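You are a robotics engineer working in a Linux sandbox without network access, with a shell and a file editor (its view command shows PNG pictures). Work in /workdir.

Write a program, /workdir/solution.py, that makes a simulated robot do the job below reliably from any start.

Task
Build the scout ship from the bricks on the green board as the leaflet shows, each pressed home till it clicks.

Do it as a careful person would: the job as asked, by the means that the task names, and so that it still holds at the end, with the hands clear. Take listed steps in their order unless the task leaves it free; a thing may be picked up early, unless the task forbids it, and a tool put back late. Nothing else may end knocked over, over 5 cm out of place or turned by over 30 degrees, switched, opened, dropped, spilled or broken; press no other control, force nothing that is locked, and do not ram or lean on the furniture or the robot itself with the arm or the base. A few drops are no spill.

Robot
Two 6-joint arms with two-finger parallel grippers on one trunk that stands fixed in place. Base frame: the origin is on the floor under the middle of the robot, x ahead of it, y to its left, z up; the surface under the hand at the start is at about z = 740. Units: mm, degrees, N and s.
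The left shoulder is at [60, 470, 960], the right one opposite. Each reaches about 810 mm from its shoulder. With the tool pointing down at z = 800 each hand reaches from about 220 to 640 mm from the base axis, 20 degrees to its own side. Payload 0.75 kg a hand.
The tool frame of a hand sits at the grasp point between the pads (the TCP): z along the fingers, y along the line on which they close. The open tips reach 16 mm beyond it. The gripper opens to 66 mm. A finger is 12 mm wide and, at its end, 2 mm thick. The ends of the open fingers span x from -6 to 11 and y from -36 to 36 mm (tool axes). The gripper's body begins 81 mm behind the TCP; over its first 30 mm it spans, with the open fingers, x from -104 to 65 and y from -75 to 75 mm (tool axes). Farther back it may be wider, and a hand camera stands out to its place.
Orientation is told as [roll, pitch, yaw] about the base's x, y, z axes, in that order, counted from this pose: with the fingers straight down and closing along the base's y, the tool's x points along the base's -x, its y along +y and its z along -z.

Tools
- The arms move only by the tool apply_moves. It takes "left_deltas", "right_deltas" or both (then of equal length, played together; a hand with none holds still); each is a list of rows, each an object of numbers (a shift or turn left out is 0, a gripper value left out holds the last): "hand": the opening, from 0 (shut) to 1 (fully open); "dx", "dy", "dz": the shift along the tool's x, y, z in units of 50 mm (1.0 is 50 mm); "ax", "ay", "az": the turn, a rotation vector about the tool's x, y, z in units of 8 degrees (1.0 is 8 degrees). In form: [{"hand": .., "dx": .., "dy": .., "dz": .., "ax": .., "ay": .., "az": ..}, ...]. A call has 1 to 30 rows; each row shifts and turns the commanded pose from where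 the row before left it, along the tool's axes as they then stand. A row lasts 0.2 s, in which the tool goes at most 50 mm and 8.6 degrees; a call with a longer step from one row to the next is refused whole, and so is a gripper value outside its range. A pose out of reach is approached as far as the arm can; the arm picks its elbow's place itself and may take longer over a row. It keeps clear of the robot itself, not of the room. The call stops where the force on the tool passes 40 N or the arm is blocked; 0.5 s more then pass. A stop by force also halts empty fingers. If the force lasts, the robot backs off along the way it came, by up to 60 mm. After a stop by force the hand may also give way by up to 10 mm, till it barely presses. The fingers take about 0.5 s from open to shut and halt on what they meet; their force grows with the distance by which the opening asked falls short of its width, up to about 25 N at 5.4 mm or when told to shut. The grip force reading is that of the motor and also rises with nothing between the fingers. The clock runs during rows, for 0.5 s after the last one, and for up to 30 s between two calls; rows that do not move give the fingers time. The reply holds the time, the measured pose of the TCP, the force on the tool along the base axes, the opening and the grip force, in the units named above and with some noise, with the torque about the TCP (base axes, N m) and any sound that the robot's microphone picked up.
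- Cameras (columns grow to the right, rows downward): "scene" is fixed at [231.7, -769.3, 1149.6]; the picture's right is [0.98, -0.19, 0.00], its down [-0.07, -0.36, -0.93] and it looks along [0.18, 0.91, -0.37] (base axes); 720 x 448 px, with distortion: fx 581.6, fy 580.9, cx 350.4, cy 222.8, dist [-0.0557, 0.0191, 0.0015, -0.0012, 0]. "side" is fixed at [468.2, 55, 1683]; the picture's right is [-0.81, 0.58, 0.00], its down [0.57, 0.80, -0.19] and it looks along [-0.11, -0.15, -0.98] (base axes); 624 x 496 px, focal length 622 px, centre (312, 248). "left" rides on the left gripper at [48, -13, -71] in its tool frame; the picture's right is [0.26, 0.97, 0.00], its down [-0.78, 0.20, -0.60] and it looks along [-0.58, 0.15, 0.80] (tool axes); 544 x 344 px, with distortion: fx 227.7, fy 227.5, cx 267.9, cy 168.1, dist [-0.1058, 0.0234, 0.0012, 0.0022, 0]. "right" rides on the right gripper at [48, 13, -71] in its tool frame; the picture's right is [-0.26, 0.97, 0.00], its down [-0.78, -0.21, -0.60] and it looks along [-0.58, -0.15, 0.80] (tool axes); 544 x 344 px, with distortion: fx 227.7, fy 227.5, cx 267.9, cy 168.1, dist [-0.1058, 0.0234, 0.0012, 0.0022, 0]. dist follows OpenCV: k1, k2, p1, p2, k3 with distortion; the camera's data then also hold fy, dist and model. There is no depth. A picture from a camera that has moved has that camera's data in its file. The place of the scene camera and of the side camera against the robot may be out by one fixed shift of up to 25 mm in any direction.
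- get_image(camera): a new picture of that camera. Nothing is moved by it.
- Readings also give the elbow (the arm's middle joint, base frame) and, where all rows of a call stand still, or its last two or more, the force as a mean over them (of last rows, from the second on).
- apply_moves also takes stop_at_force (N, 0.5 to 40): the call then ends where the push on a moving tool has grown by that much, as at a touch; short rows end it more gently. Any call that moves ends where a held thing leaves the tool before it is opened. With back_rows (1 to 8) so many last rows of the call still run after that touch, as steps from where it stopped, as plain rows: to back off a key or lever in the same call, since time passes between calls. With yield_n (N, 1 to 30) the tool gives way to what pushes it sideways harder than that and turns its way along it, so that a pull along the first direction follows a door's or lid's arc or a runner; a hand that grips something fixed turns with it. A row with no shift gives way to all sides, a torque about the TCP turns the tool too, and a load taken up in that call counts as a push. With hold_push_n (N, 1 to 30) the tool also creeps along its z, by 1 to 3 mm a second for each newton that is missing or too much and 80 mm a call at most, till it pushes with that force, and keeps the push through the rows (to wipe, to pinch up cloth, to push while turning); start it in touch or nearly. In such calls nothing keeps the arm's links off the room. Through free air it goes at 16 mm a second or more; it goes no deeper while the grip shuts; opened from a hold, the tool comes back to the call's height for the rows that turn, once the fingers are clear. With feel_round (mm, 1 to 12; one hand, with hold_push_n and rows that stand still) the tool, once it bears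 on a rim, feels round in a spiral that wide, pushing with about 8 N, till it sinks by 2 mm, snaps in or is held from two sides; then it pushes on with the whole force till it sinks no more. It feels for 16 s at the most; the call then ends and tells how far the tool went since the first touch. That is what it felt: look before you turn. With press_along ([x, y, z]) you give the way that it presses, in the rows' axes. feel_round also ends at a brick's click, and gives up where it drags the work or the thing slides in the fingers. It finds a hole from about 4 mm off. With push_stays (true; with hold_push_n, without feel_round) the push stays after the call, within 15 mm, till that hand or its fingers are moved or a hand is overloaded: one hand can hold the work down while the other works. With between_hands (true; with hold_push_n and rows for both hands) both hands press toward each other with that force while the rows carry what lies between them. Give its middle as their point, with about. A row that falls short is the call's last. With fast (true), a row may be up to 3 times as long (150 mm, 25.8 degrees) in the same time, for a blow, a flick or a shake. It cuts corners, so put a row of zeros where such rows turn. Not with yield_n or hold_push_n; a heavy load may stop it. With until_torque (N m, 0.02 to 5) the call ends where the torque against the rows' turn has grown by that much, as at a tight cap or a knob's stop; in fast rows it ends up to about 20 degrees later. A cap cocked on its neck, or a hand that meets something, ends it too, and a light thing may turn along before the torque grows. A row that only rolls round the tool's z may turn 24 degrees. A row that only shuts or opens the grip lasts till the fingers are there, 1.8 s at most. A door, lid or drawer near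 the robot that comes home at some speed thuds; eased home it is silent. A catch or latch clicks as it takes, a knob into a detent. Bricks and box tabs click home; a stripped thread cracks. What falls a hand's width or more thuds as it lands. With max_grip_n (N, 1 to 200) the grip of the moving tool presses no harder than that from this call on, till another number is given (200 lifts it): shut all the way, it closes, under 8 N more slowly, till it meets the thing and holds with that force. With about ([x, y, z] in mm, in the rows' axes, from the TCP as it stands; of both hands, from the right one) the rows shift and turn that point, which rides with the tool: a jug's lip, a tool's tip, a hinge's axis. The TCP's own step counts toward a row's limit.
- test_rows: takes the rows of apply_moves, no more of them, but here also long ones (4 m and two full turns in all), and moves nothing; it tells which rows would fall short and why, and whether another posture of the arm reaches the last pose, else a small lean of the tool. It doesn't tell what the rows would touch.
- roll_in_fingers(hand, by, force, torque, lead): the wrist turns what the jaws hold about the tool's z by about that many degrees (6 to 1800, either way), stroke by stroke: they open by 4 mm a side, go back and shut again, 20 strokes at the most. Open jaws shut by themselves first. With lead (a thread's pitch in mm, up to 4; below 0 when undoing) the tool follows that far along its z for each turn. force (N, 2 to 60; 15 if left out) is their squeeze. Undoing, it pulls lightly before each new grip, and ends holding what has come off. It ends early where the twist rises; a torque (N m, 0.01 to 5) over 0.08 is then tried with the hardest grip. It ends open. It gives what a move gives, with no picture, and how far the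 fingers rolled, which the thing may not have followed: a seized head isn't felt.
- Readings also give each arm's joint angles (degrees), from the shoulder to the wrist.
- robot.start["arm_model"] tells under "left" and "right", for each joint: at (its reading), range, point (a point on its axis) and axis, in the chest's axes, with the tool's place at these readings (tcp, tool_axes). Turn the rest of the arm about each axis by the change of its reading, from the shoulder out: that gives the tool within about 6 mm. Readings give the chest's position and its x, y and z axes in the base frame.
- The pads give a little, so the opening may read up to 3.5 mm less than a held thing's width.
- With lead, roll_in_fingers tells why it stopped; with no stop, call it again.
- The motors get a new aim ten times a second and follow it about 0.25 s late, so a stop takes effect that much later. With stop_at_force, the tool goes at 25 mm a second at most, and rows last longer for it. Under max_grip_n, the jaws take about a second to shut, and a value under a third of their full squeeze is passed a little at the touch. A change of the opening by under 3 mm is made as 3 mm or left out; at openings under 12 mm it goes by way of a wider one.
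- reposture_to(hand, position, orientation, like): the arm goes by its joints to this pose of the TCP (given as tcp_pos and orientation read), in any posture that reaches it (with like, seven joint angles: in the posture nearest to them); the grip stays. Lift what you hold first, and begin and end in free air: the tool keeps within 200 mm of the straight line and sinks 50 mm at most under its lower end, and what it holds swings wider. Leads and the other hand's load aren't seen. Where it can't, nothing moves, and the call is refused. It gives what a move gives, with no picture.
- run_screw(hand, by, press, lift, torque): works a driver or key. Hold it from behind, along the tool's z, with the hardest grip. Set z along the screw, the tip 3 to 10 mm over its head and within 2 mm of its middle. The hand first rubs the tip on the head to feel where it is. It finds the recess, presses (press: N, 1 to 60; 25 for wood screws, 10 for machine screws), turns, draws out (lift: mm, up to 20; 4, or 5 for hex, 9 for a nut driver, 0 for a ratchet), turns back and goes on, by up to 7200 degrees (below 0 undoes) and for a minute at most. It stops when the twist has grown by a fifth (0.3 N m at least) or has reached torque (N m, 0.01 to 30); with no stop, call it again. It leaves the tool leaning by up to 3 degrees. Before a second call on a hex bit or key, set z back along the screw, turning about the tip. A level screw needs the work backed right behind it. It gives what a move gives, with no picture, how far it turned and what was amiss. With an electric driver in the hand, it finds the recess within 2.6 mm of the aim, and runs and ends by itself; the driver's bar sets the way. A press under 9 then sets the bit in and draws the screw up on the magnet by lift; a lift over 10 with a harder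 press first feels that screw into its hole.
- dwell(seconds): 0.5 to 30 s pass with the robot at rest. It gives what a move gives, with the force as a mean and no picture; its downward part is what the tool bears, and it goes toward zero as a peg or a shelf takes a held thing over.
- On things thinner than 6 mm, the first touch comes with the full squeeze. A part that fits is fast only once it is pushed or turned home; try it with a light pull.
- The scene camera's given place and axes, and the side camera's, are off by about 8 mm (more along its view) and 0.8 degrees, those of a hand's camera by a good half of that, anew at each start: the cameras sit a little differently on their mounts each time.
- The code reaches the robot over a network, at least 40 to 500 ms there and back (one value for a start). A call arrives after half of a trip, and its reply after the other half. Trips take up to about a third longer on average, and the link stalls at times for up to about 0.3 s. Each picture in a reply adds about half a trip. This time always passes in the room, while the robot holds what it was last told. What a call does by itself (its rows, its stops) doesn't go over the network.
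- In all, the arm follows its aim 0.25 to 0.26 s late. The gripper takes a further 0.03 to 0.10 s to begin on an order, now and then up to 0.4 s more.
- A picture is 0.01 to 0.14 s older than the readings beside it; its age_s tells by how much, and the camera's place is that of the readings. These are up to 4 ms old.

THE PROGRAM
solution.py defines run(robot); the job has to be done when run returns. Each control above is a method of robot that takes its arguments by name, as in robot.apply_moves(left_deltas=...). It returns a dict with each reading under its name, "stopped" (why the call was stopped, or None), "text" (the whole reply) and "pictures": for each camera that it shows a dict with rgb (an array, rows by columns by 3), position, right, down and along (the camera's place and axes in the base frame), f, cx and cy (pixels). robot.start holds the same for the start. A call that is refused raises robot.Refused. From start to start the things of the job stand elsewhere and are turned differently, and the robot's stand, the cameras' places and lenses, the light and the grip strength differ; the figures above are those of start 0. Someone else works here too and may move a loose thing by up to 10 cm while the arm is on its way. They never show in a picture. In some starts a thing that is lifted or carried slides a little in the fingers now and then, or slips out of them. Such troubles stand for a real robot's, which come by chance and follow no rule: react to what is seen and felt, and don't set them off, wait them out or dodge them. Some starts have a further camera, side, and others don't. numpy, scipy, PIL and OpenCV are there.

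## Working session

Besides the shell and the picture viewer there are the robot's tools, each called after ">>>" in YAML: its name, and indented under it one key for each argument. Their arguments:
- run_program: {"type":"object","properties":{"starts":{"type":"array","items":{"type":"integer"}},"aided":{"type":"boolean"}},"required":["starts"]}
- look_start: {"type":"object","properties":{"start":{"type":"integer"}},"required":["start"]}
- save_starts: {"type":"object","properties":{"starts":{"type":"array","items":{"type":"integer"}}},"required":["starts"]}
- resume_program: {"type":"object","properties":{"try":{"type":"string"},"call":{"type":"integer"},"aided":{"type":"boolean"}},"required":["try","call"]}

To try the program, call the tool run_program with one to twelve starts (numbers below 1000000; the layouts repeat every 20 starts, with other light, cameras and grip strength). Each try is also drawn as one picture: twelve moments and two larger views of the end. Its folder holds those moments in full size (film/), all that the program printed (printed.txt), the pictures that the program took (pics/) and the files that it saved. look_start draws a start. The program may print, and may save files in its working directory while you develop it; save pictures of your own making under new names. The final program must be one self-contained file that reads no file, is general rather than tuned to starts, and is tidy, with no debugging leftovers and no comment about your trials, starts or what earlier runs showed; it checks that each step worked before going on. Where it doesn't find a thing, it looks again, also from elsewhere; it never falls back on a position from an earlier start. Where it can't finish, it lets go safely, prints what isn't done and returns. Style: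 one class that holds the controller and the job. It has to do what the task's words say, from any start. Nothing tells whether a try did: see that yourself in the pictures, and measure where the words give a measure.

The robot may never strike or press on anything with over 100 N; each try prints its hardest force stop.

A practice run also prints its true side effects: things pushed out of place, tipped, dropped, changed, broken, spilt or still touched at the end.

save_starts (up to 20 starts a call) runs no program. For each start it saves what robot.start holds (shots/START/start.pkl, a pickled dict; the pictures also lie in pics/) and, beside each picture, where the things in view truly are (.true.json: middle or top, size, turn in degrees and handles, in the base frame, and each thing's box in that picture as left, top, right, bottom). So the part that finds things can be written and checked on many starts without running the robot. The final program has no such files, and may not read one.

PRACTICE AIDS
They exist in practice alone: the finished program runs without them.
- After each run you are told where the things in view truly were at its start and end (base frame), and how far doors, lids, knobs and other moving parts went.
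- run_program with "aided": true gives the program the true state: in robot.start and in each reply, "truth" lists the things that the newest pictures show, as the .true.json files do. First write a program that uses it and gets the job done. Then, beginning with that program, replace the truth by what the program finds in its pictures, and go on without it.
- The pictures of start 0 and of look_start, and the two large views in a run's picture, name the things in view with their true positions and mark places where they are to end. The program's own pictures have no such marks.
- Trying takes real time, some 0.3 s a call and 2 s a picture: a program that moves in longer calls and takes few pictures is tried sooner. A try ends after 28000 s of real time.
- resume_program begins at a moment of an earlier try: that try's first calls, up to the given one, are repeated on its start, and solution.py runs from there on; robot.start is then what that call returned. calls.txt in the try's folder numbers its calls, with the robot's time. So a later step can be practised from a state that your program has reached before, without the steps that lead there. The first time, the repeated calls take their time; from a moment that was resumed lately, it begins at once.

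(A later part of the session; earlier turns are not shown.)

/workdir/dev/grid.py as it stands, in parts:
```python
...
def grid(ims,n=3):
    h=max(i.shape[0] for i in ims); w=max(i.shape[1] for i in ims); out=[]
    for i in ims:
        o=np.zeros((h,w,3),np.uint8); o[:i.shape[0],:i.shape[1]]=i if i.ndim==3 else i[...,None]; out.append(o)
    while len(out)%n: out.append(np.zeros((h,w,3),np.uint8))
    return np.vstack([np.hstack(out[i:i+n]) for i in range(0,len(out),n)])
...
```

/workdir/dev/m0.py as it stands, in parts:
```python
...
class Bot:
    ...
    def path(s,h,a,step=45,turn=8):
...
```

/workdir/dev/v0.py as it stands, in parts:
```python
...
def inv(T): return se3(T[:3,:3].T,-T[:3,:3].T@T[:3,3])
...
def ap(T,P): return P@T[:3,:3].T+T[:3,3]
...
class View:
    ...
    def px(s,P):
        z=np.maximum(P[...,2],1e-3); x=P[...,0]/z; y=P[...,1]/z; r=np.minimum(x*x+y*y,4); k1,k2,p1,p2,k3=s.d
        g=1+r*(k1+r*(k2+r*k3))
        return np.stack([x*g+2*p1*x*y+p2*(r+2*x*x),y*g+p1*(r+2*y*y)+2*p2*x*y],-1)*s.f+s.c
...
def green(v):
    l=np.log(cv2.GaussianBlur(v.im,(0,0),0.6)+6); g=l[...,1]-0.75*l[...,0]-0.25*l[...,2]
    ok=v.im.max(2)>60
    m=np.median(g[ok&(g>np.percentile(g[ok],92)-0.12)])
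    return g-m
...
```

```bash
cd /workdir; cat runs/008_start0/o.txt
```

```text
goal [41.82 39.51 74.88  0.   65.61 41.82]
j 2 1 [-0.07  0.28  0.98  0.02 -0.34  0.11] [-3.4 -3.8 -7.1] [41.7, 39.8, 0.0, 75.9, 0.1, 65.3, 41.9] [-2.5, -1.8, 1.2]
j 2 2 [-0.09  0.36  0.92  0.02 -0.22  0.1 ] [-3.5 -4.1 -7.5] [41.7, 39.9, 0.0, 75.8, 0.1, 65.5, 41.9] [-3.3, -1.9, 0.7]
j 2 3 [-0.09  0.38  0.87  0.02 -0.19  0.1 ] [-3.4 -4.  -7.5] [41.7, 39.9, 0.0, 75.7, 0.1, 65.5, 41.9] [-2.2, -1.8, 0.2]
j 2 4 [-0.08  0.39  0.85  0.02 -0.18  0.11] [-3.4 -3.9 -7.5] [41.7, 39.9, 0.0, 75.7, 0.1, 65.5, 41.9] [-0.7, -0.2, 0.6]
j 2 5 [-0.09  0.36  0.93  0.02 -0.23  0.1 ] [-3.5 -4.1 -7.6] [41.7, 39.9, 0.0, 75.7, 0.1, 65.5, 41.9] [0.3, 0.5, 0.1]
j 2 6 [-0.11  0.42  0.84  0.09 -0.13  0.04] [-3.5 -4.1 -7.7] [41.7, 39.9, 0.0, 75.7, 0.1, 65.5, 41.9] [-0.8, -0.8, 1.5]
j 2 7 [-0.07  0.48  1.11  0.01 -0.39  0.13] [-4.2 -4.5 -9.5] [41.7, 39.9, 0.0, 76.1, 0.1, 65.2, 41.9] [1.3, 1.0, 1.0]
j 2 8 [-0.07  0.43  1.58 -0.   -0.66  0.13] [ -5.4  -5.6 -11.2] [41.7, 39.9, 0.0, 76.4, 0.1, 65.1, 41.9] [1.7, 0.7, 0.4]
j 2 7 [-0.06  0.45  1.53 -0.01 -0.5   0.14] [ -5.7  -5.8 -11.2] [41.7, 39.9, 0.0, 76.4, 0.1, 65.2, 41.9] [-1.3, -1.0, 0.8]
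j 2 6 [-0.06  0.47  1.45 -0.02 -0.3   0.14] [ -5.9  -6.  -11. ] [41.7, 40.0, 0.0, 76.4, 0.0, 65.3, 41.9] [-2.5, -3.8, 0.2]
j 2 5 [-0.08  0.5   1.41  0.06 -0.21  0.08] [ -6.   -6.1 -11. ] [41.7, 40.0, 0.0, 76.4, 0.0, 65.4, 41.9] [-2.7, -1.8, 0.5]
j 2 4 [-0.07  0.51  1.09 -0.02  0.03  0.13] [-5.2 -5.5 -9.6] [41.7, 40.0, 0.0, 76.0, 0.0, 65.6, 41.9] [-2.8, -2.3, 0.4]
j 2 3 [-0.06  0.42  1.   -0.01  0.07  0.14] [-4.8 -5.  -8.4] [41.7, 40.0, 0.0, 75.8, 0.0, 65.8, 41.9] [-2.7, -3.0, -0.2]
j 2 2 [-0.05  0.55  0.73 -0.07 -0.01  0.27] [-3.6 -4.1 -8.3] [41.7, 40.1, 0.0, 75.6, 0.0, 65.6, 42.0] [0.1, 0.1, 1.3]
j 2 1 [-0.05  0.58  0.68 -0.07  0.02  0.18] [-3.5 -4.  -8.3] [41.7, 40.1, 0.0, 75.6, 0.0, 65.6, 42.0] [-0.4, -1.0, 0.0]
j 2 0 [-0.03  0.58  0.68 -0.07  0.01  0.29] [-3.6 -3.9 -8.3] [41.8, 40.1, 0.0, 75.6, 0.0, 65.6, 42.0] [-3.0, -1.2, 0.5]
j 4 1 [-0.03  0.6   0.63 -0.07  0.04  0.29] [-3.5 -3.8 -8.3] [41.8, 40.1, 0.0, 75.5, 0.0, 65.6, 42.0] [-1.5, -1.3, -0.2]
j 4 2 [-0.02  0.61  0.6  -0.07  0.06  0.3 ] [-3.5 -3.7 -8.2] [41.8, 40.1, 0.0, 75.5, 0.0, 65.6, 42.0] [-0.3, 0.1, -0.7]
j 4 3 [-0.02  0.61  0.6  -0.07  0.06  0.3 ] [-3.5 -3.7 -8.2] [41.8, 40.1, 0.0, 75.5, 0.0, 65.6, 42.0] [-1.5, -1.5, -0.6]
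j 4 4 [-0.02  0.61  0.6  -0.07  0.06  0.3 ] [-3.5 -3.7 -8.2] [41.8, 40.1, 0.0, 75.5, 0.0, 65.6, 42.0] [-1.3, 0.2, 0.2]
j 4 5 [-0.02  0.6   0.59 -0.03  0.57  0.08] [-4.9 -4.7 -8.1] [41.8, 40.1, 0.0, 75.5, 0.0, 66.2, 41.9] [-2.1, -2.3, 0.4]
j 4 6 [-0.01  0.62  0.54 -0.03  0.61 -0.02] [-4.8 -4.6 -8. ] [41.8, 40.1, 0.0, 75.4, 0.0, 66.2, 41.8] [-1.5, -1.5, -0.1]
j 4 7 [-0.02  0.59  0.57  0.04  0.68 -0.05] [-5.2 -4.7 -7.9] [41.8, 40.1, 0.0, 75.4, 0.0, 66.3, 41.8] [-2.5, -1.7, 0.4]
j 4 8 [-0.01  0.61  0.55  0.04  0.69 -0.04] [-5.2 -4.6 -7.9] [41.8, 40.1, 0.0, 75.4, 0.0, 66.3, 41.8] [-1.6, -2.2, -0.7]
j 4 7 [-0.02  0.63  0.53  0.04  0.69 -0.05] [-5.1 -4.6 -8. ] [41.8, 40.2, 0.0, 75.4, 0.0, 66.3, 41.8] [-2.2, -1.5, 0.3]
j 4 6 [-0.02  0.63  0.53  0.04  0.69 -0.05] [-5.1 -4.6 -8. ] [41.8, 40.2, 0.0, 75.4, 0.0, 66.3, 41.8] [-0.5, -1.2, 1.0]
j 4 5 [-0.02  0.63  0.53  0.04  0.69 -0.05] [-5.1 -4.6 -8. ] [41.8, 40.2, 0.0, 75.4, 0.0, 66.3, 41.8] [-1.1, -0.8, 0.1]
j 4 4 [-0.02  0.61  0.56 -0.02  0.46 -0.02] [-4.5 -4.3 -8. ] [41.8, 40.2, 0.0, 75.4, 0.0, 66.1, 41.8] [-0.2, -0.5, 0.5]
j 4 3 [-0.02  0.63  0.54 -0.02  0.46 -0.02] [-4.4 -4.3 -8.1] [41.8, 40.2, 0.0, 75.4, 0.0, 66.1, 41.8] [-1.5, -0.4, 1.3]
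j 4 2 [-0.02  0.63  0.54 -0.02  0.46  0.07] [-4.4 -4.3 -8.1] [41.8, 40.2, 0.0, 75.4, 0.0, 66.1, 41.8] [-2.5, -1.4, -0.6]
j 4 1 [ 0.01  0.7   0.26 -0.01  0.52  0.  ] [-3.7 -3.3 -7.4] [41.8, 40.2, 0.0, 75.2, 0.0, 66.1, 41.8] [-3.2, -2.4, 0.6]
j 4 0 [-0.01  0.71  0.24 -0.07  0.18  0.01] [-2.5 -2.7 -7.4] [41.8, 40.2, 0.0, 75.1, -0.1, 65.8, 41.8] [-0.1, 0.2, -0.5]
j 3 1 [ 0.01  0.7   0.28 -0.07  0.15  0.13] [-2.7 -2.6 -7.5] [41.8, 40.2, 0.0, 75.2, 0.0, 65.8, 41.8] [1.0, 0.1, -0.1]
j 3 2 [ 0.    0.7   0.31 -0.07  0.13  0.12] [-2.7 -2.7 -7.6] [41.8, 40.2, 0.0, 75.2, 0.0, 65.8, 41.8] [0.0, 1.0, -1.0]
j 3 3 [ 0.01  0.68  0.33 -0.07  0.12  0.13] [-2.8 -2.7 -7.6] [41.8, 40.2, 0.0, 75.2, 0.0, 65.8, 41.8] [-0.8, 0.0, 0.9]
j 3 4 [-0.02  0.74  0.24  0.01  0.22  0.07] [-2.8 -2.7 -7.7] [41.8, 40.2, 0.0, 75.2, 0.0, 65.8, 41.8] [0.2, 0.4, 1.0]
j 3 5 [-0.02  0.75  0.25  0.01  0.21  0.07] [-2.8 -2.7 -7.8] [41.8, 40.2, 0.0, 75.2, 0.0, 65.8, 41.8] [0.4, -0.4, 0.4]
j 3 6 [-0.02  0.77  0.51  0.33 -0.34 -0.07] [-3.2 -1.7 -9.2] [41.8, 40.2, 0.0, 75.4, 0.4, 65.3, 41.7] [0.9, 0.4, -0.3]
j 3 7 [-0.02  0.74  0.56  0.33 -0.36 -0.07] [-3.3 -1.8 -9.2] [41.8, 40.2, 0.0, 75.5, 0.4, 65.3, 41.7] [0.1, -0.3, 0.5]
j 3 8 [-0.01  0.74  0.59  0.33 -0.39 -0.06] [-3.4 -1.8 -9.3] [41.8, 40.2, 0.0, 75.5, 0.4, 65.3, 41.7] [-0.2, 0.5, -1.0]
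j 3 7 [-0.01  0.74  0.59  0.33 -0.39 -0.06] [-3.4 -1.8 -9.3] [41.8, 40.2, 0.0, 75.5, 0.4, 65.3, 41.7] [1.9, 1.1, -0.1]
j 3 6 [-0.02  0.72  0.64  0.33 -0.42 -0.06] [-3.5 -1.9 -9.4] [41.8, 40.2, 0.0, 75.5, 0.4, 65.3, 41.7] [-0.2, 0.4, -0.2]
j 3 5 [-0.02  0.72  0.64  0.33 -0.42 -0.06] [-3.5 -1.9 -9.4] [41.8, 40.2, 0.0, 75.5, 0.4, 65.3, 41.7] [-1.5, 0.4, 0.0]
j 3 4 [-0.01  0.71  0.67  0.33 -0.45 -0.05] [-3.6 -1.9 -9.5] [41.8, 40.2, 0.0, 75.5, 0.4, 65.3, 41.7] [0.0, 0.9, -1.4]
j 3 3 [-0.04  0.75  0.6   0.41 -0.34 -0.12] [-3.6 -2.  -9.5] [41.8, 40.2, 0.0, 75.5, 0.4, 65.3, 41.7] [-0.5, 0.7, -0.5]
j 3 2 [-0.04  0.72  0.65  0.41 -0.37 -0.12] [-3.7 -2.1 -9.5] [41.8, 40.2, 0.0, 75.5, 0.4, 65.3, 41.7] [-1.0, -1.0, 0.7]
j 3 1 [-0.04  0.71  0.65  0.41 -0.35 -0.12] [-3.7 -2.1 -9.4] [41.8, 40.2, 0.0, 75.5, 0.4, 65.3, 41.7] [-0.1, -0.6, -0.7]
j 3 0 [ 0.02  0.78  0.54 -0.07 -0.06  0.15] [-3.5 -3.2 -9.5] [41.8, 40.2, 0.0, 75.5, 0.0, 65.6, 41.9] [-2.3, -2.2, 0.0]
j 0 1 [ 0.04  0.78  0.54 -0.07 -0.06  0.26] [-3.6 -3.1 -9.5] [41.8, 40.2, 0.0, 75.5, 0.0, 65.6, 42.0] [-0.7, -1.5, -0.1]
j 0 2 [ 0.04  0.79  0.52 -0.07 -0.03  0.27] [-3.6 -3.  -9.4] [41.8, 40.3, 0.0, 75.5, 0.0, 65.6, 42.0] [-1.2, -1.0, -0.4]
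j 0 3 [ 0.08  0.77  0.44 -0.01  0.13 -0.03] [-4.  -2.7 -8.9] [41.9, 40.3, 0.0, 75.4, 0.0, 65.7, 41.8] [-2.9, -1.3, -0.7]
j 0 4 [ 0.16  0.82  0.41 -0.    0.11  0.05] [-4.4 -2.1 -9.2] [42.0, 40.3, 0.0, 75.4, 0.1, 65.7, 41.8] [-2.1, -2.0, 0.1]
j 0 5 [ 0.24  0.77  0.44 -0.    0.13  0.04] [-5.  -1.6 -8.9] [42.1, 40.3, 0.0, 75.3, 0.1, 65.8, 41.8] [-1.4, -1.5, -0.5]
j 0 6 [ 0.34  0.76  0.46 -0.    0.13  0.03] [-5.6 -1.  -8.9] [42.2, 40.3, 0.0, 75.3, 0.1, 65.8, 41.8] [-1.7, -1.9, -0.2]
j 0 7 [ 0.58  0.81  0.4  -0.    0.14 -0.02] [-6.9  0.7 -9. ] [42.4, 40.3, 0.0, 75.3, 0.0, 65.8, 41.8] [-0.1, -1.0, -0.3]
j 0 8 [ 0.67  0.79  0.42 -0.08  0.06 -0.01] [-7.1  1.2 -9. ] [42.5, 40.3, 0.0, 75.3, 0.0, 65.7, 41.8] [0.0, -0.5, 0.2]
j 0 7 [ 0.74  0.75  0.54 -0.07 -0.16  0.06] [-7.4  1.8 -9.2] [42.6, 40.3, 0.0, 75.3, 0.0, 65.6, 41.8] [1.5, 1.3, 0.7]
j 0 6 [ 0.71  0.8   0.45  0.   -0.04  0.  ] [-7.4  1.8 -9.2] [42.6, 40.3, 0.0, 75.3, 0.0, 65.6, 41.8] [0.6, 1.1, -0.1]
j 0 5 [ 0.73  0.75  0.57 -0.07 -0.18 -0.05] [-7.4  1.7 -9.3] [42.5, 40.3, 0.0, 75.3, 0.0, 65.6, 41.7] [0.8, 0.9, -0.2]
j 0 4 [ 0.57  0.78  0.51  0.   -0.08 -0.04] [-6.7  0.8 -9.3] [42.4, 40.3, 0.0, 75.3, 0.0, 65.6, 41.7] [-1.4, -0.9, 0.3]
j 0 3 [ 0.53  0.8   0.48  0.   -0.07 -0.07] [-6.4  0.6 -9.3] [42.3, 40.3, 0.0, 75.3, 0.0, 65.6, 41.7] [-2.1, -2.1, 0.4]
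j 0 2 [ 0.37  0.79  0.44  0.   -0.03 -0.03] [-5.4 -0.4 -9.1] [42.2, 40.3, 0.0, 75.3, 0.0, 65.6, 41.7] [0.5, 0.3, -0.4]
j 0 1 [ 0.33  0.83  0.39  0.   -0.02 -0.08] [-5.  -0.6 -9.2] [42.1, 40.3, 0.0, 75.3, 0.0, 65.6, 41.7] [-2.6, -0.8, 0.3]
j 0 0 [ 0.16  0.8   0.5   0.   -0.09 -0.15] [-4.2 -1.9 -9.4] [42.0, 40.3, 0.0, 75.3, 0.0, 65.6, 41.6] [-0.4, 0.4, 0.3]
zero [ 0.11  0.8   0.49 -0.   -0.09 -0.2 ] [-3.9 -2.2 -9.4] [41.9, 40.3, 0.0, 75.3, 0.0, 65.6, 41.5] [0.8, 0.2, 1.1]
zero [ 0.1   0.79  0.51 -0.   -0.1  -0.21] [-3.9 -2.3 -9.4] [41.9, 40.3, 0.0, 75.3, 0.0, 65.6, 41.5] [0.1, -0.3, 0.1]
zero [ 0.1   0.8   0.52 -0.   -0.11 -0.21] [-3.9 -2.3 -9.5] [41.9, 40.3, 0.0, 75.3, 0.1, 65.6, 41.5] [-0.1, 0.3, 0.1]
zero [ 0.1   0.8   0.52 -0.   -0.11 -0.21] [-3.9 -2.3 -9.5] [41.9, 40.3, 0.0, 75.3, 0.1, 65.6, 41.5] [0.0, 1.0, 0.1]
zero [ 0.07  0.83  0.45  0.07 -0.   -0.27] [-3.9 -2.4 -9.5] [41.9, 40.3, 0.0, 75.3, 0.1, 65.6, 41.5] [-0.2, 0.1, -1.1]
zero [ 0.07  0.84  0.45  0.07 -0.02 -0.27] [-3.9 -2.4 -9.6] [41.9, 40.3, 0.0, 75.3, 0.1, 65.6, 41.5] [-0.2, 0.7, -0.1]
zero [ 0.07  0.84  0.45  0.07 -0.02 -0.27] [-3.9 -2.4 -9.6] [41.9, 40.3, 0.0, 75.3, 0.1, 65.6, 41.5] [0.1, 0.7, -0.4]
zero [ 0.07  0.84  0.45  0.07 -0.02 -0.27] [-3.9 -2.4 -9.6] [41.9, 40.3, 0.0, 75.3, 0.1, 65.6, 41.5] [-0.2, 0.1, 0.1]
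ax 0 1 [ 0.12  0.76  0.58  0.07 -0.07 -0.22] [-3.9 -2.3 -9.5] [0.0, -0.1, 1.4]
ax 0 2 [ 0.13  0.68  0.74  0.07 -0.14 -0.2 ] [-3.7 -2.5 -9.5] [-1.4, -0.9, -0.3]
ax 0 3 [ 0.04  0.61  0.84  0.07 -0.18 -0.29] [-2.8 -3.3 -9.4] [-2.0, -1.6, 0.3]
ax 0 4 [ 0.07  0.53  1.    0.07 -0.25 -0.26] [-2.7 -3.4 -9.4] [-2.5, -2.1, 0.2]
ax 0 5 [ 0.08  0.47  0.73  0.08 -0.06 -0.25] [-1.4 -2.6 -7.6] [-3.1, -2.0, 0.6]
ax 0 6 [ 0.05  0.4   0.83 -0.01 -0.03 -0.26] [-0.8 -3.4 -7.5] [-3.3, -3.0, -0.2]
ax 0 7 [ 0.06  0.34  0.94 -0.01 -0.08 -0.24] [-0.5 -3.5 -7.5] [-2.8, -2.8, -0.2]
ax 0 8 [ 0.09  0.52  0.6   0.07  0.01 -0.24] [ 0.6 -2.3 -7.5] [-3.6, -3.2, -0.5]
ax 0 7 [ 0.05  0.63  0.39  0.07  0.11 -0.29] [ 0.7 -2.2 -7.5] [-2.6, -2.9, -0.2]
ax 0 6 [-0.    0.74  0.2   0.07  0.2  -0.34] [ 0.8 -2.2 -7.5] [-1.2, -1.0, 0.3]
ax 0 5 [-0.04  0.84  0.02  0.07  0.28 -0.37] [ 0.8 -2.1 -7.6] [0.0, -0.1, 0.3]
ax 0 4 [-0.08  0.91 -0.09  0.07  0.31 -0.42] [ 0.7 -2.2 -7.7] [0.1, 0.9, 0.1]
ax 0 3 [-0.13  1.01 -0.24  0.07  0.37 -0.46] [ 0.7 -2.2 -7.8] [0.8, 2.0, 0.6]
ax 0 2 [-0.15  1.11 -0.13  0.06  0.31 -0.49] [-0.2 -2.8 -9.2] [1.3, 1.6, 0.0]
ax 0 1 [-0.2   1.23  0.04  0.04  0.29 -0.53] [ -1.4  -4.  -11.1] [1.5, 2.4, -0.2]
ax 0 0 [-0.22  1.31 -0.08  0.04  0.34 -0.55] [ -1.6  -3.9 -11.2] [0.9, 1.0, -0.3]
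ax 1 1 [-0.24  1.23  0.09  0.05  0.24 -0.47] [ -1.9  -3.7 -11.3] [-1.5, -1.3, -0.4]
ax 1 2 [-0.17  1.17  0.15  0.05  0.24 -0.5 ] [ -2.4  -2.8 -11.1] [-0.3, -0.9, -0.5]
ax 1 3 [-0.22  1.11  0.27  0.05  0.18 -0.45] [ -2.4  -2.7 -11.1] [-1.1, -1.1, -1.0]
ax 1 4 [-0.26  1.04  0.38  0.05  0.14 -0.49] [ -2.4  -2.6 -11. ] [-1.7, -0.5, 0.5]
ax 1 5 [-0.22  0.9   0.52  0.06  0.01 -0.55] [ -2.6  -1.7 -10.4] [-1.8, -2.6, -0.2]
ax 1 6 [-0.27  0.84  0.61  0.06 -0.02 -0.6 ] [ -2.5  -1.6 -10.3] [-1.9, -2.5, 0.2]
ax 1 7 [-0.25  0.73  0.53  0.07  0.02 -0.59] [-2.2 -0.5 -9. ] [-2.4, -2.1, 0.7]
ax 1 8 [-0.29  0.67  0.62  0.07 -0.01 -0.62] [-2.2 -0.3 -8.9] [-2.9, -2.7, 0.3]
ax 1 7 [-0.23  0.75  0.45  0.07  0.08 -0.56] [-2.2 -0.2 -8.8] [-0.7, -2.1, 0.9]
ax 1 6 [-0.18  0.85  0.25  0.07  0.17 -0.51] [-2.1 -0.1 -8.8] [-0.6, 0.0, 0.1]
ax 1 5 [-0.12  0.92  0.14  0.07  0.23 -0.46] [-2.2 -0.1 -8.8] [0.7, -0.1, 0.0]
ax 1 4 [-0.07  1.   -0.    0.07  0.28 -0.41] [-2.2 -0.1 -8.9] [0.6, 1.5, 0.0]
ax 1 3 [-0.02  1.06 -0.09  0.07  0.31 -0.36] [-2.3 -0.2 -9. ] [1.7, 0.9, 1.1]
ax 1 2 [ 0.04  1.17 -0.12  0.06  0.37 -0.29] [-2.9 -0.6 -9.8] [1.5, 0.6, 0.5]
ax 1 1 [ 0.09  1.22 -0.18  0.06  0.38 -0.25] [ -3.   -0.8 -10. ] [1.8, 1.4, 0.0]
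ax 1 0 [ 0.02  1.33 -0.05  0.06  0.29 -0.02] [ -3.1  -2.3 -11.5] [1.8, 2.3, -0.3]
```

```bash
cd /workdir; cat > dev/col.py <<'E'
import sys,glob,pickle; sys.path.insert(0,'dev')
from v0 import *; from grid import *
np.set_printoptions(precision=2,suppress=True,linewidth=200)
ims=[];ims2=[]
for f in sorted(glob.glob('runs/00[56]_*/log.pkl')):
    L=[e for e in pickle.load(open(f,'rb'))['log'] if e['tag']=='pic' and e['what']=='survey']
    for e in L[1::2]:
        v=View(e['pic']); g=green(v); m=np.median(v.im[(g>-.08)&(v.im.max(2)>60)],0)
        print(f[5:17],e['h'],m,m/m[1],[ (t['name'],t['size']) for t in e['truth']] if not ims else '')
        ims.append(up(v.rgb[...,::-1],.7)); ims2.append(up(np.clip(v.im/m*[75,108,90],0,255).astype(np.uint8)[...,::-1],.7))
cv2.imwrite('view/a.png',grid(ims,4));cv2.imwrite('view/b.png',grid(ims2,4))
E
python3 dev/col.py
```

```text
005_start0/l right [120. 131.  94.] [0.92 1.   0.72] [('grey base plate', [80.0, 64.0, 5.0]), ('white two-by-four brick', [32.0, 16.0, 11.0]), ('yellow two-by-two brick', [16.0, 16.0, 11.0]), ('orange two-by-two sloped brick', [16.0, 16.0, 11.0]), ('blue two-by-two sloped brick', [16.0, 16.0, 11.0]), ('blue two-by-two sloped brick', [16.0, 16.0, 11.0]), ('white two-by-three brick', [24.0, 16.0, 11.0]), ('black two-by-two sloped brick', [16.0, 16.0, 11.0]), ('red two-by-two sloped brick', [16.0, 16.0, 11.0]), ('building board', [400.0, 220.0, 8.0]), ('purple two-by-two brick', [16.0, 16.0, 11.0]), ('scout ship leaflet', [420.0, 193.0, 265.0])]
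005_start0/l left [101. 141. 119.] [0.72 1.   0.84] 
005_start1/l right [ 96. 133. 107.] [0.72 1.   0.8 ] 
005_start1/l left [ 90. 123.  96.] [0.73 1.   0.78] 
005_start2/l right [113. 161. 140.] [0.7  1.   0.87] 
005_start2/l left [104. 149. 132.] [0.7  1.   0.89] 
006_start10/ right [ 99. 140. 126.] [0.71 1.   0.9 ] 
006_start10/ left [119. 171. 156.] [0.7  1.   0.91] 
006_start14/ right [ 95. 142. 128.] [0.67 1.   0.9 ] 
006_start14/ left [ 99. 143. 126.] [0.69 1.   0.88] 
006_start16/ right [ 76. 111.  96.] [0.68 1.   0.86] 
006_start16/ left [ 67. 110. 102.] [0.61 1.   0.93] 
006_start3/l right [119. 165. 139.] [0.72 1.   0.84] 
006_start3/l left [106. 155. 138.] [0.68 1.   0.89] 
006_start4/l right [104. 150. 129.] [0.69 1.   0.86] 
006_start4/l left [111. 157. 136.] [0.71 1.   0.87] 
006_start5/l right [ 76. 108.  88.] [0.7  1.   0.81] 
006_start5/l left [101. 150. 127.] [0.67 1.   0.85] 
006_start6/l right [107. 155. 129.] [0.69 1.   0.83] 
006_start6/l left [ 89. 133. 116.] [0.67 1.   0.87] 
006_start7/l right [129. 190. 165.] [0.68 1.   0.87] 
006_start7/l left [ 96. 140. 120.] [0.69 1.   0.86] 
006_start8/l right [111. 160. 138.] [0.69 1.   0.86] 
006_start8/l left [104. 148. 127.] [0.7  1.   0.86] 
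```

View /workdir/view/b.png

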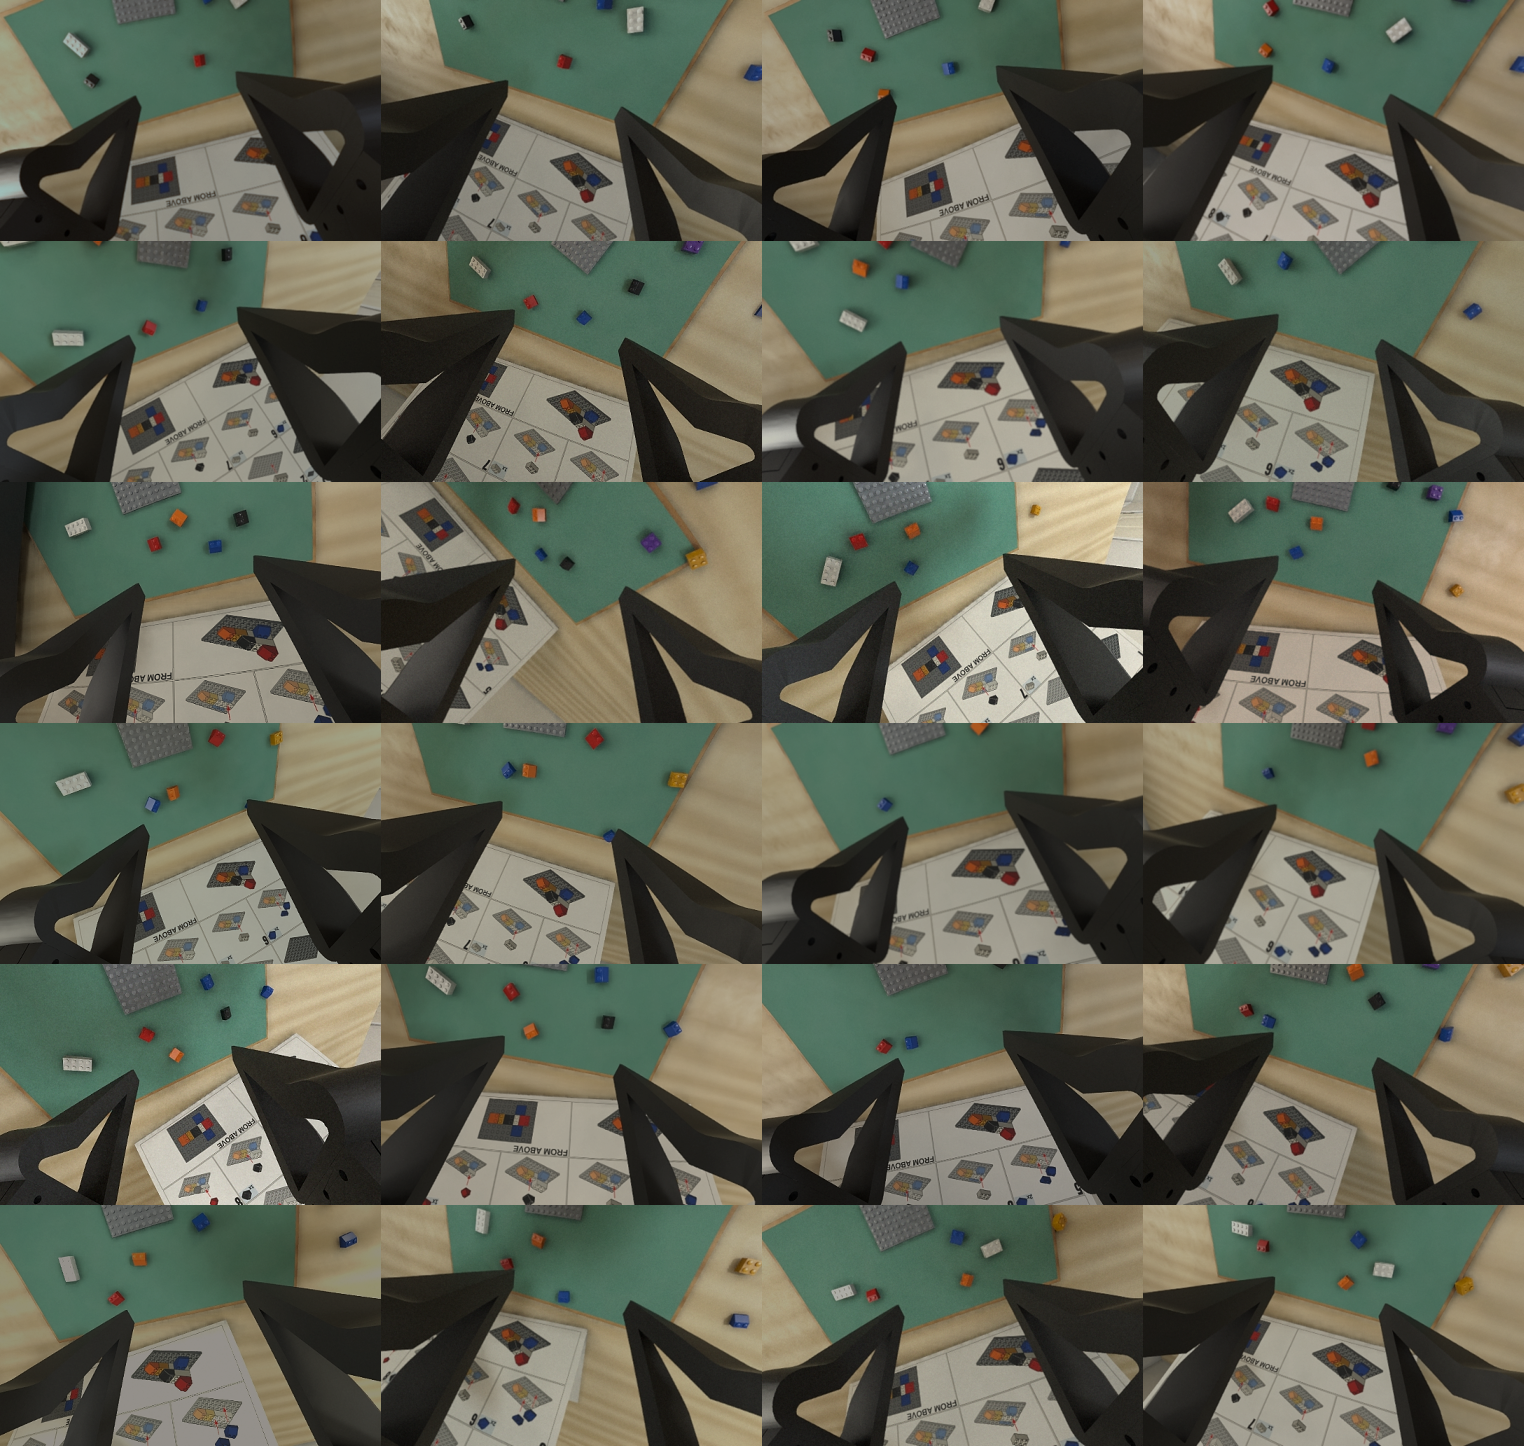

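```bash
cd /workdir; cat > dev/col2.py <<'E'
import sys,glob,pickle; sys.path.insert(0,'dev')
from v0 import *; from grid import *
np.set_printoptions(precision=2,suppress=True,linewidth=200)
plot=np.zeros((900,1500,3),np.uint8)+255
C={}
for f in sorted(glob.glob('runs/00[56]_*/log.pkl')):
    A=[e for e in pickle.load(open(f,'rb'))['log'] if e['tag']=='pic']
    for h in('right','left'):
        ms=[]
        for e in A:
            if e['h']!=h: continue
            v=View(e['pic']); im=cv2.GaussianBlur(v.im,(0,0),.7); k=(im[...,1]>1.04*im[...,0])&(im[...,1]>1.03*im[...,2])&(im[...,1]>50)
            if k.sum()>3000: m=np.median(im[k],0); ms.append(np.r_[m/m[1],m[1]])
            m0=ms[0][:3]; n=im/m0*[.7,1,.865]/ms[-1][3]
            pts=n[:110].reshape(-1,3)[::37]
            for p in pts:
                x,y=750+350*np.log((p[0]+.05)/(p[1]+.05)),450-220*np.log((p[2]+.05)/(p[1]+.05))
                cv2.circle(plot,(int(x),int(y)),1,tuple(float(c) for c in np.clip(p[::-1]*120,0,235)),-1)
            if 'centre' in e:
                t=[t for t in e['truth'] if t['name']==e['what'] and np.linalg.norm(np.array(t['centre'])-e['centre'])<3]
                if t:
                    u=v.px(ap(inv(v.T),e['centre'])).astype(int); r=n[max(u[1]-25,0):u[1]+25,u[0]-25:u[0]+25].reshape(-1,3)
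                    for p in r[::9]:
                        x,y=750+350*np.log((p[0]+.05)/(p[1]+.05)),450-220*np.log((p[2]+.05)/(p[1]+.05))
                        cv2.circle(plot,(int(x),int(y)),1,tuple(float(c) for c in np.clip(p[::-1]*120,0,235)),-1)
        ms=np.array(ms); print(f[5:17],h,ms.mean(0),ms.std(0))
for k in range(-2,3):
    cv2.line(plot,(750+350*k,0),(750+350*k,900),(200,200,200)); cv2.line(plot,(0,450+220*k),(1500,450+220*k),(200,200,200))
cv2.imwrite('view/a.png',plot)
E
python3 dev/col2.py
```

```text
005_start0/l right [  0.92   1.     0.71 121.61] [0.01 0.   0.01 6.83]
005_start0/l left [  0.72   1.     0.84 142.94] [ 0.01  0.    0.01 11.18]
005_start1/l right [  0.73   1.     0.8  137.48] [0.   0.   0.01 6.71]
005_start1/l left [  0.73   1.     0.78 122.03] [0.   0.   0.01 6.07]
005_start2/l right [  0.71   1.     0.85 144.22] [0.01 0.   0.02 8.11]
005_start2/l left [  0.71   1.     0.87 132.51] [ 0.02  0.    0.03 14.63]
006_start10/ right [  0.72   1.     0.9  140.22] [0.01 0.   0.01 8.39]
006_start10/ left [  0.7    1.     0.9  168.23] [0.   0.   0.01 8.52]
006_start14/ right [  0.66   1.     0.9  137.49] [ 0.    0.    0.01 10.96]
006_start14/ left [  0.69   1.     0.87 131.76] [0.01 0.   0.01 7.81]
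006_start16/ right [  0.69   1.     0.86 109.79] [0.01 0.   0.01 9.28]
006_start16/ left [  0.62   1.     0.93 106.17] [0.01 0.   0.01 7.03]
006_start3/l right [  0.72   1.     0.83 165.55] [0.   0.   0.01 6.88]
006_start3/l left [  0.68   1.     0.89 146.1 ] [0.01 0.   0.01 8.91]
006_start4/l right [  0.7    1.     0.84 136.17] [0.   0.   0.01 9.53]
006_start4/l left [  0.71   1.     0.85 137.74] [ 0.01  0.    0.01 10.01]
006_start5/l right [  0.71   1.     0.82 115.75] [0.   0.   0.   6.95]
006_start5/l left [  0.67   1.     0.84 141.14] [0.   0.   0.   7.63]
006_start6/l right [  0.7    1.     0.82 132.42] [0.01 0.   0.01 9.75]
006_start6/l left [  0.67   1.     0.86 127.94] [0.01 0.   0.02 7.69]
006_start7/l right [  0.68   1.     0.85 178.88] [ 0.01  0.    0.01 18.97]
006_start7/l left [  0.69   1.     0.84 142.54] [ 0.01  0.    0.02 17.4 ]
006_start8/l right [  0.7    1.     0.84 145.04] [ 0.    0.    0.01 13.76]
006_start8/l left [  0.71   1.     0.84 139.18] [ 0.01  0.    0.02 10.73]
```

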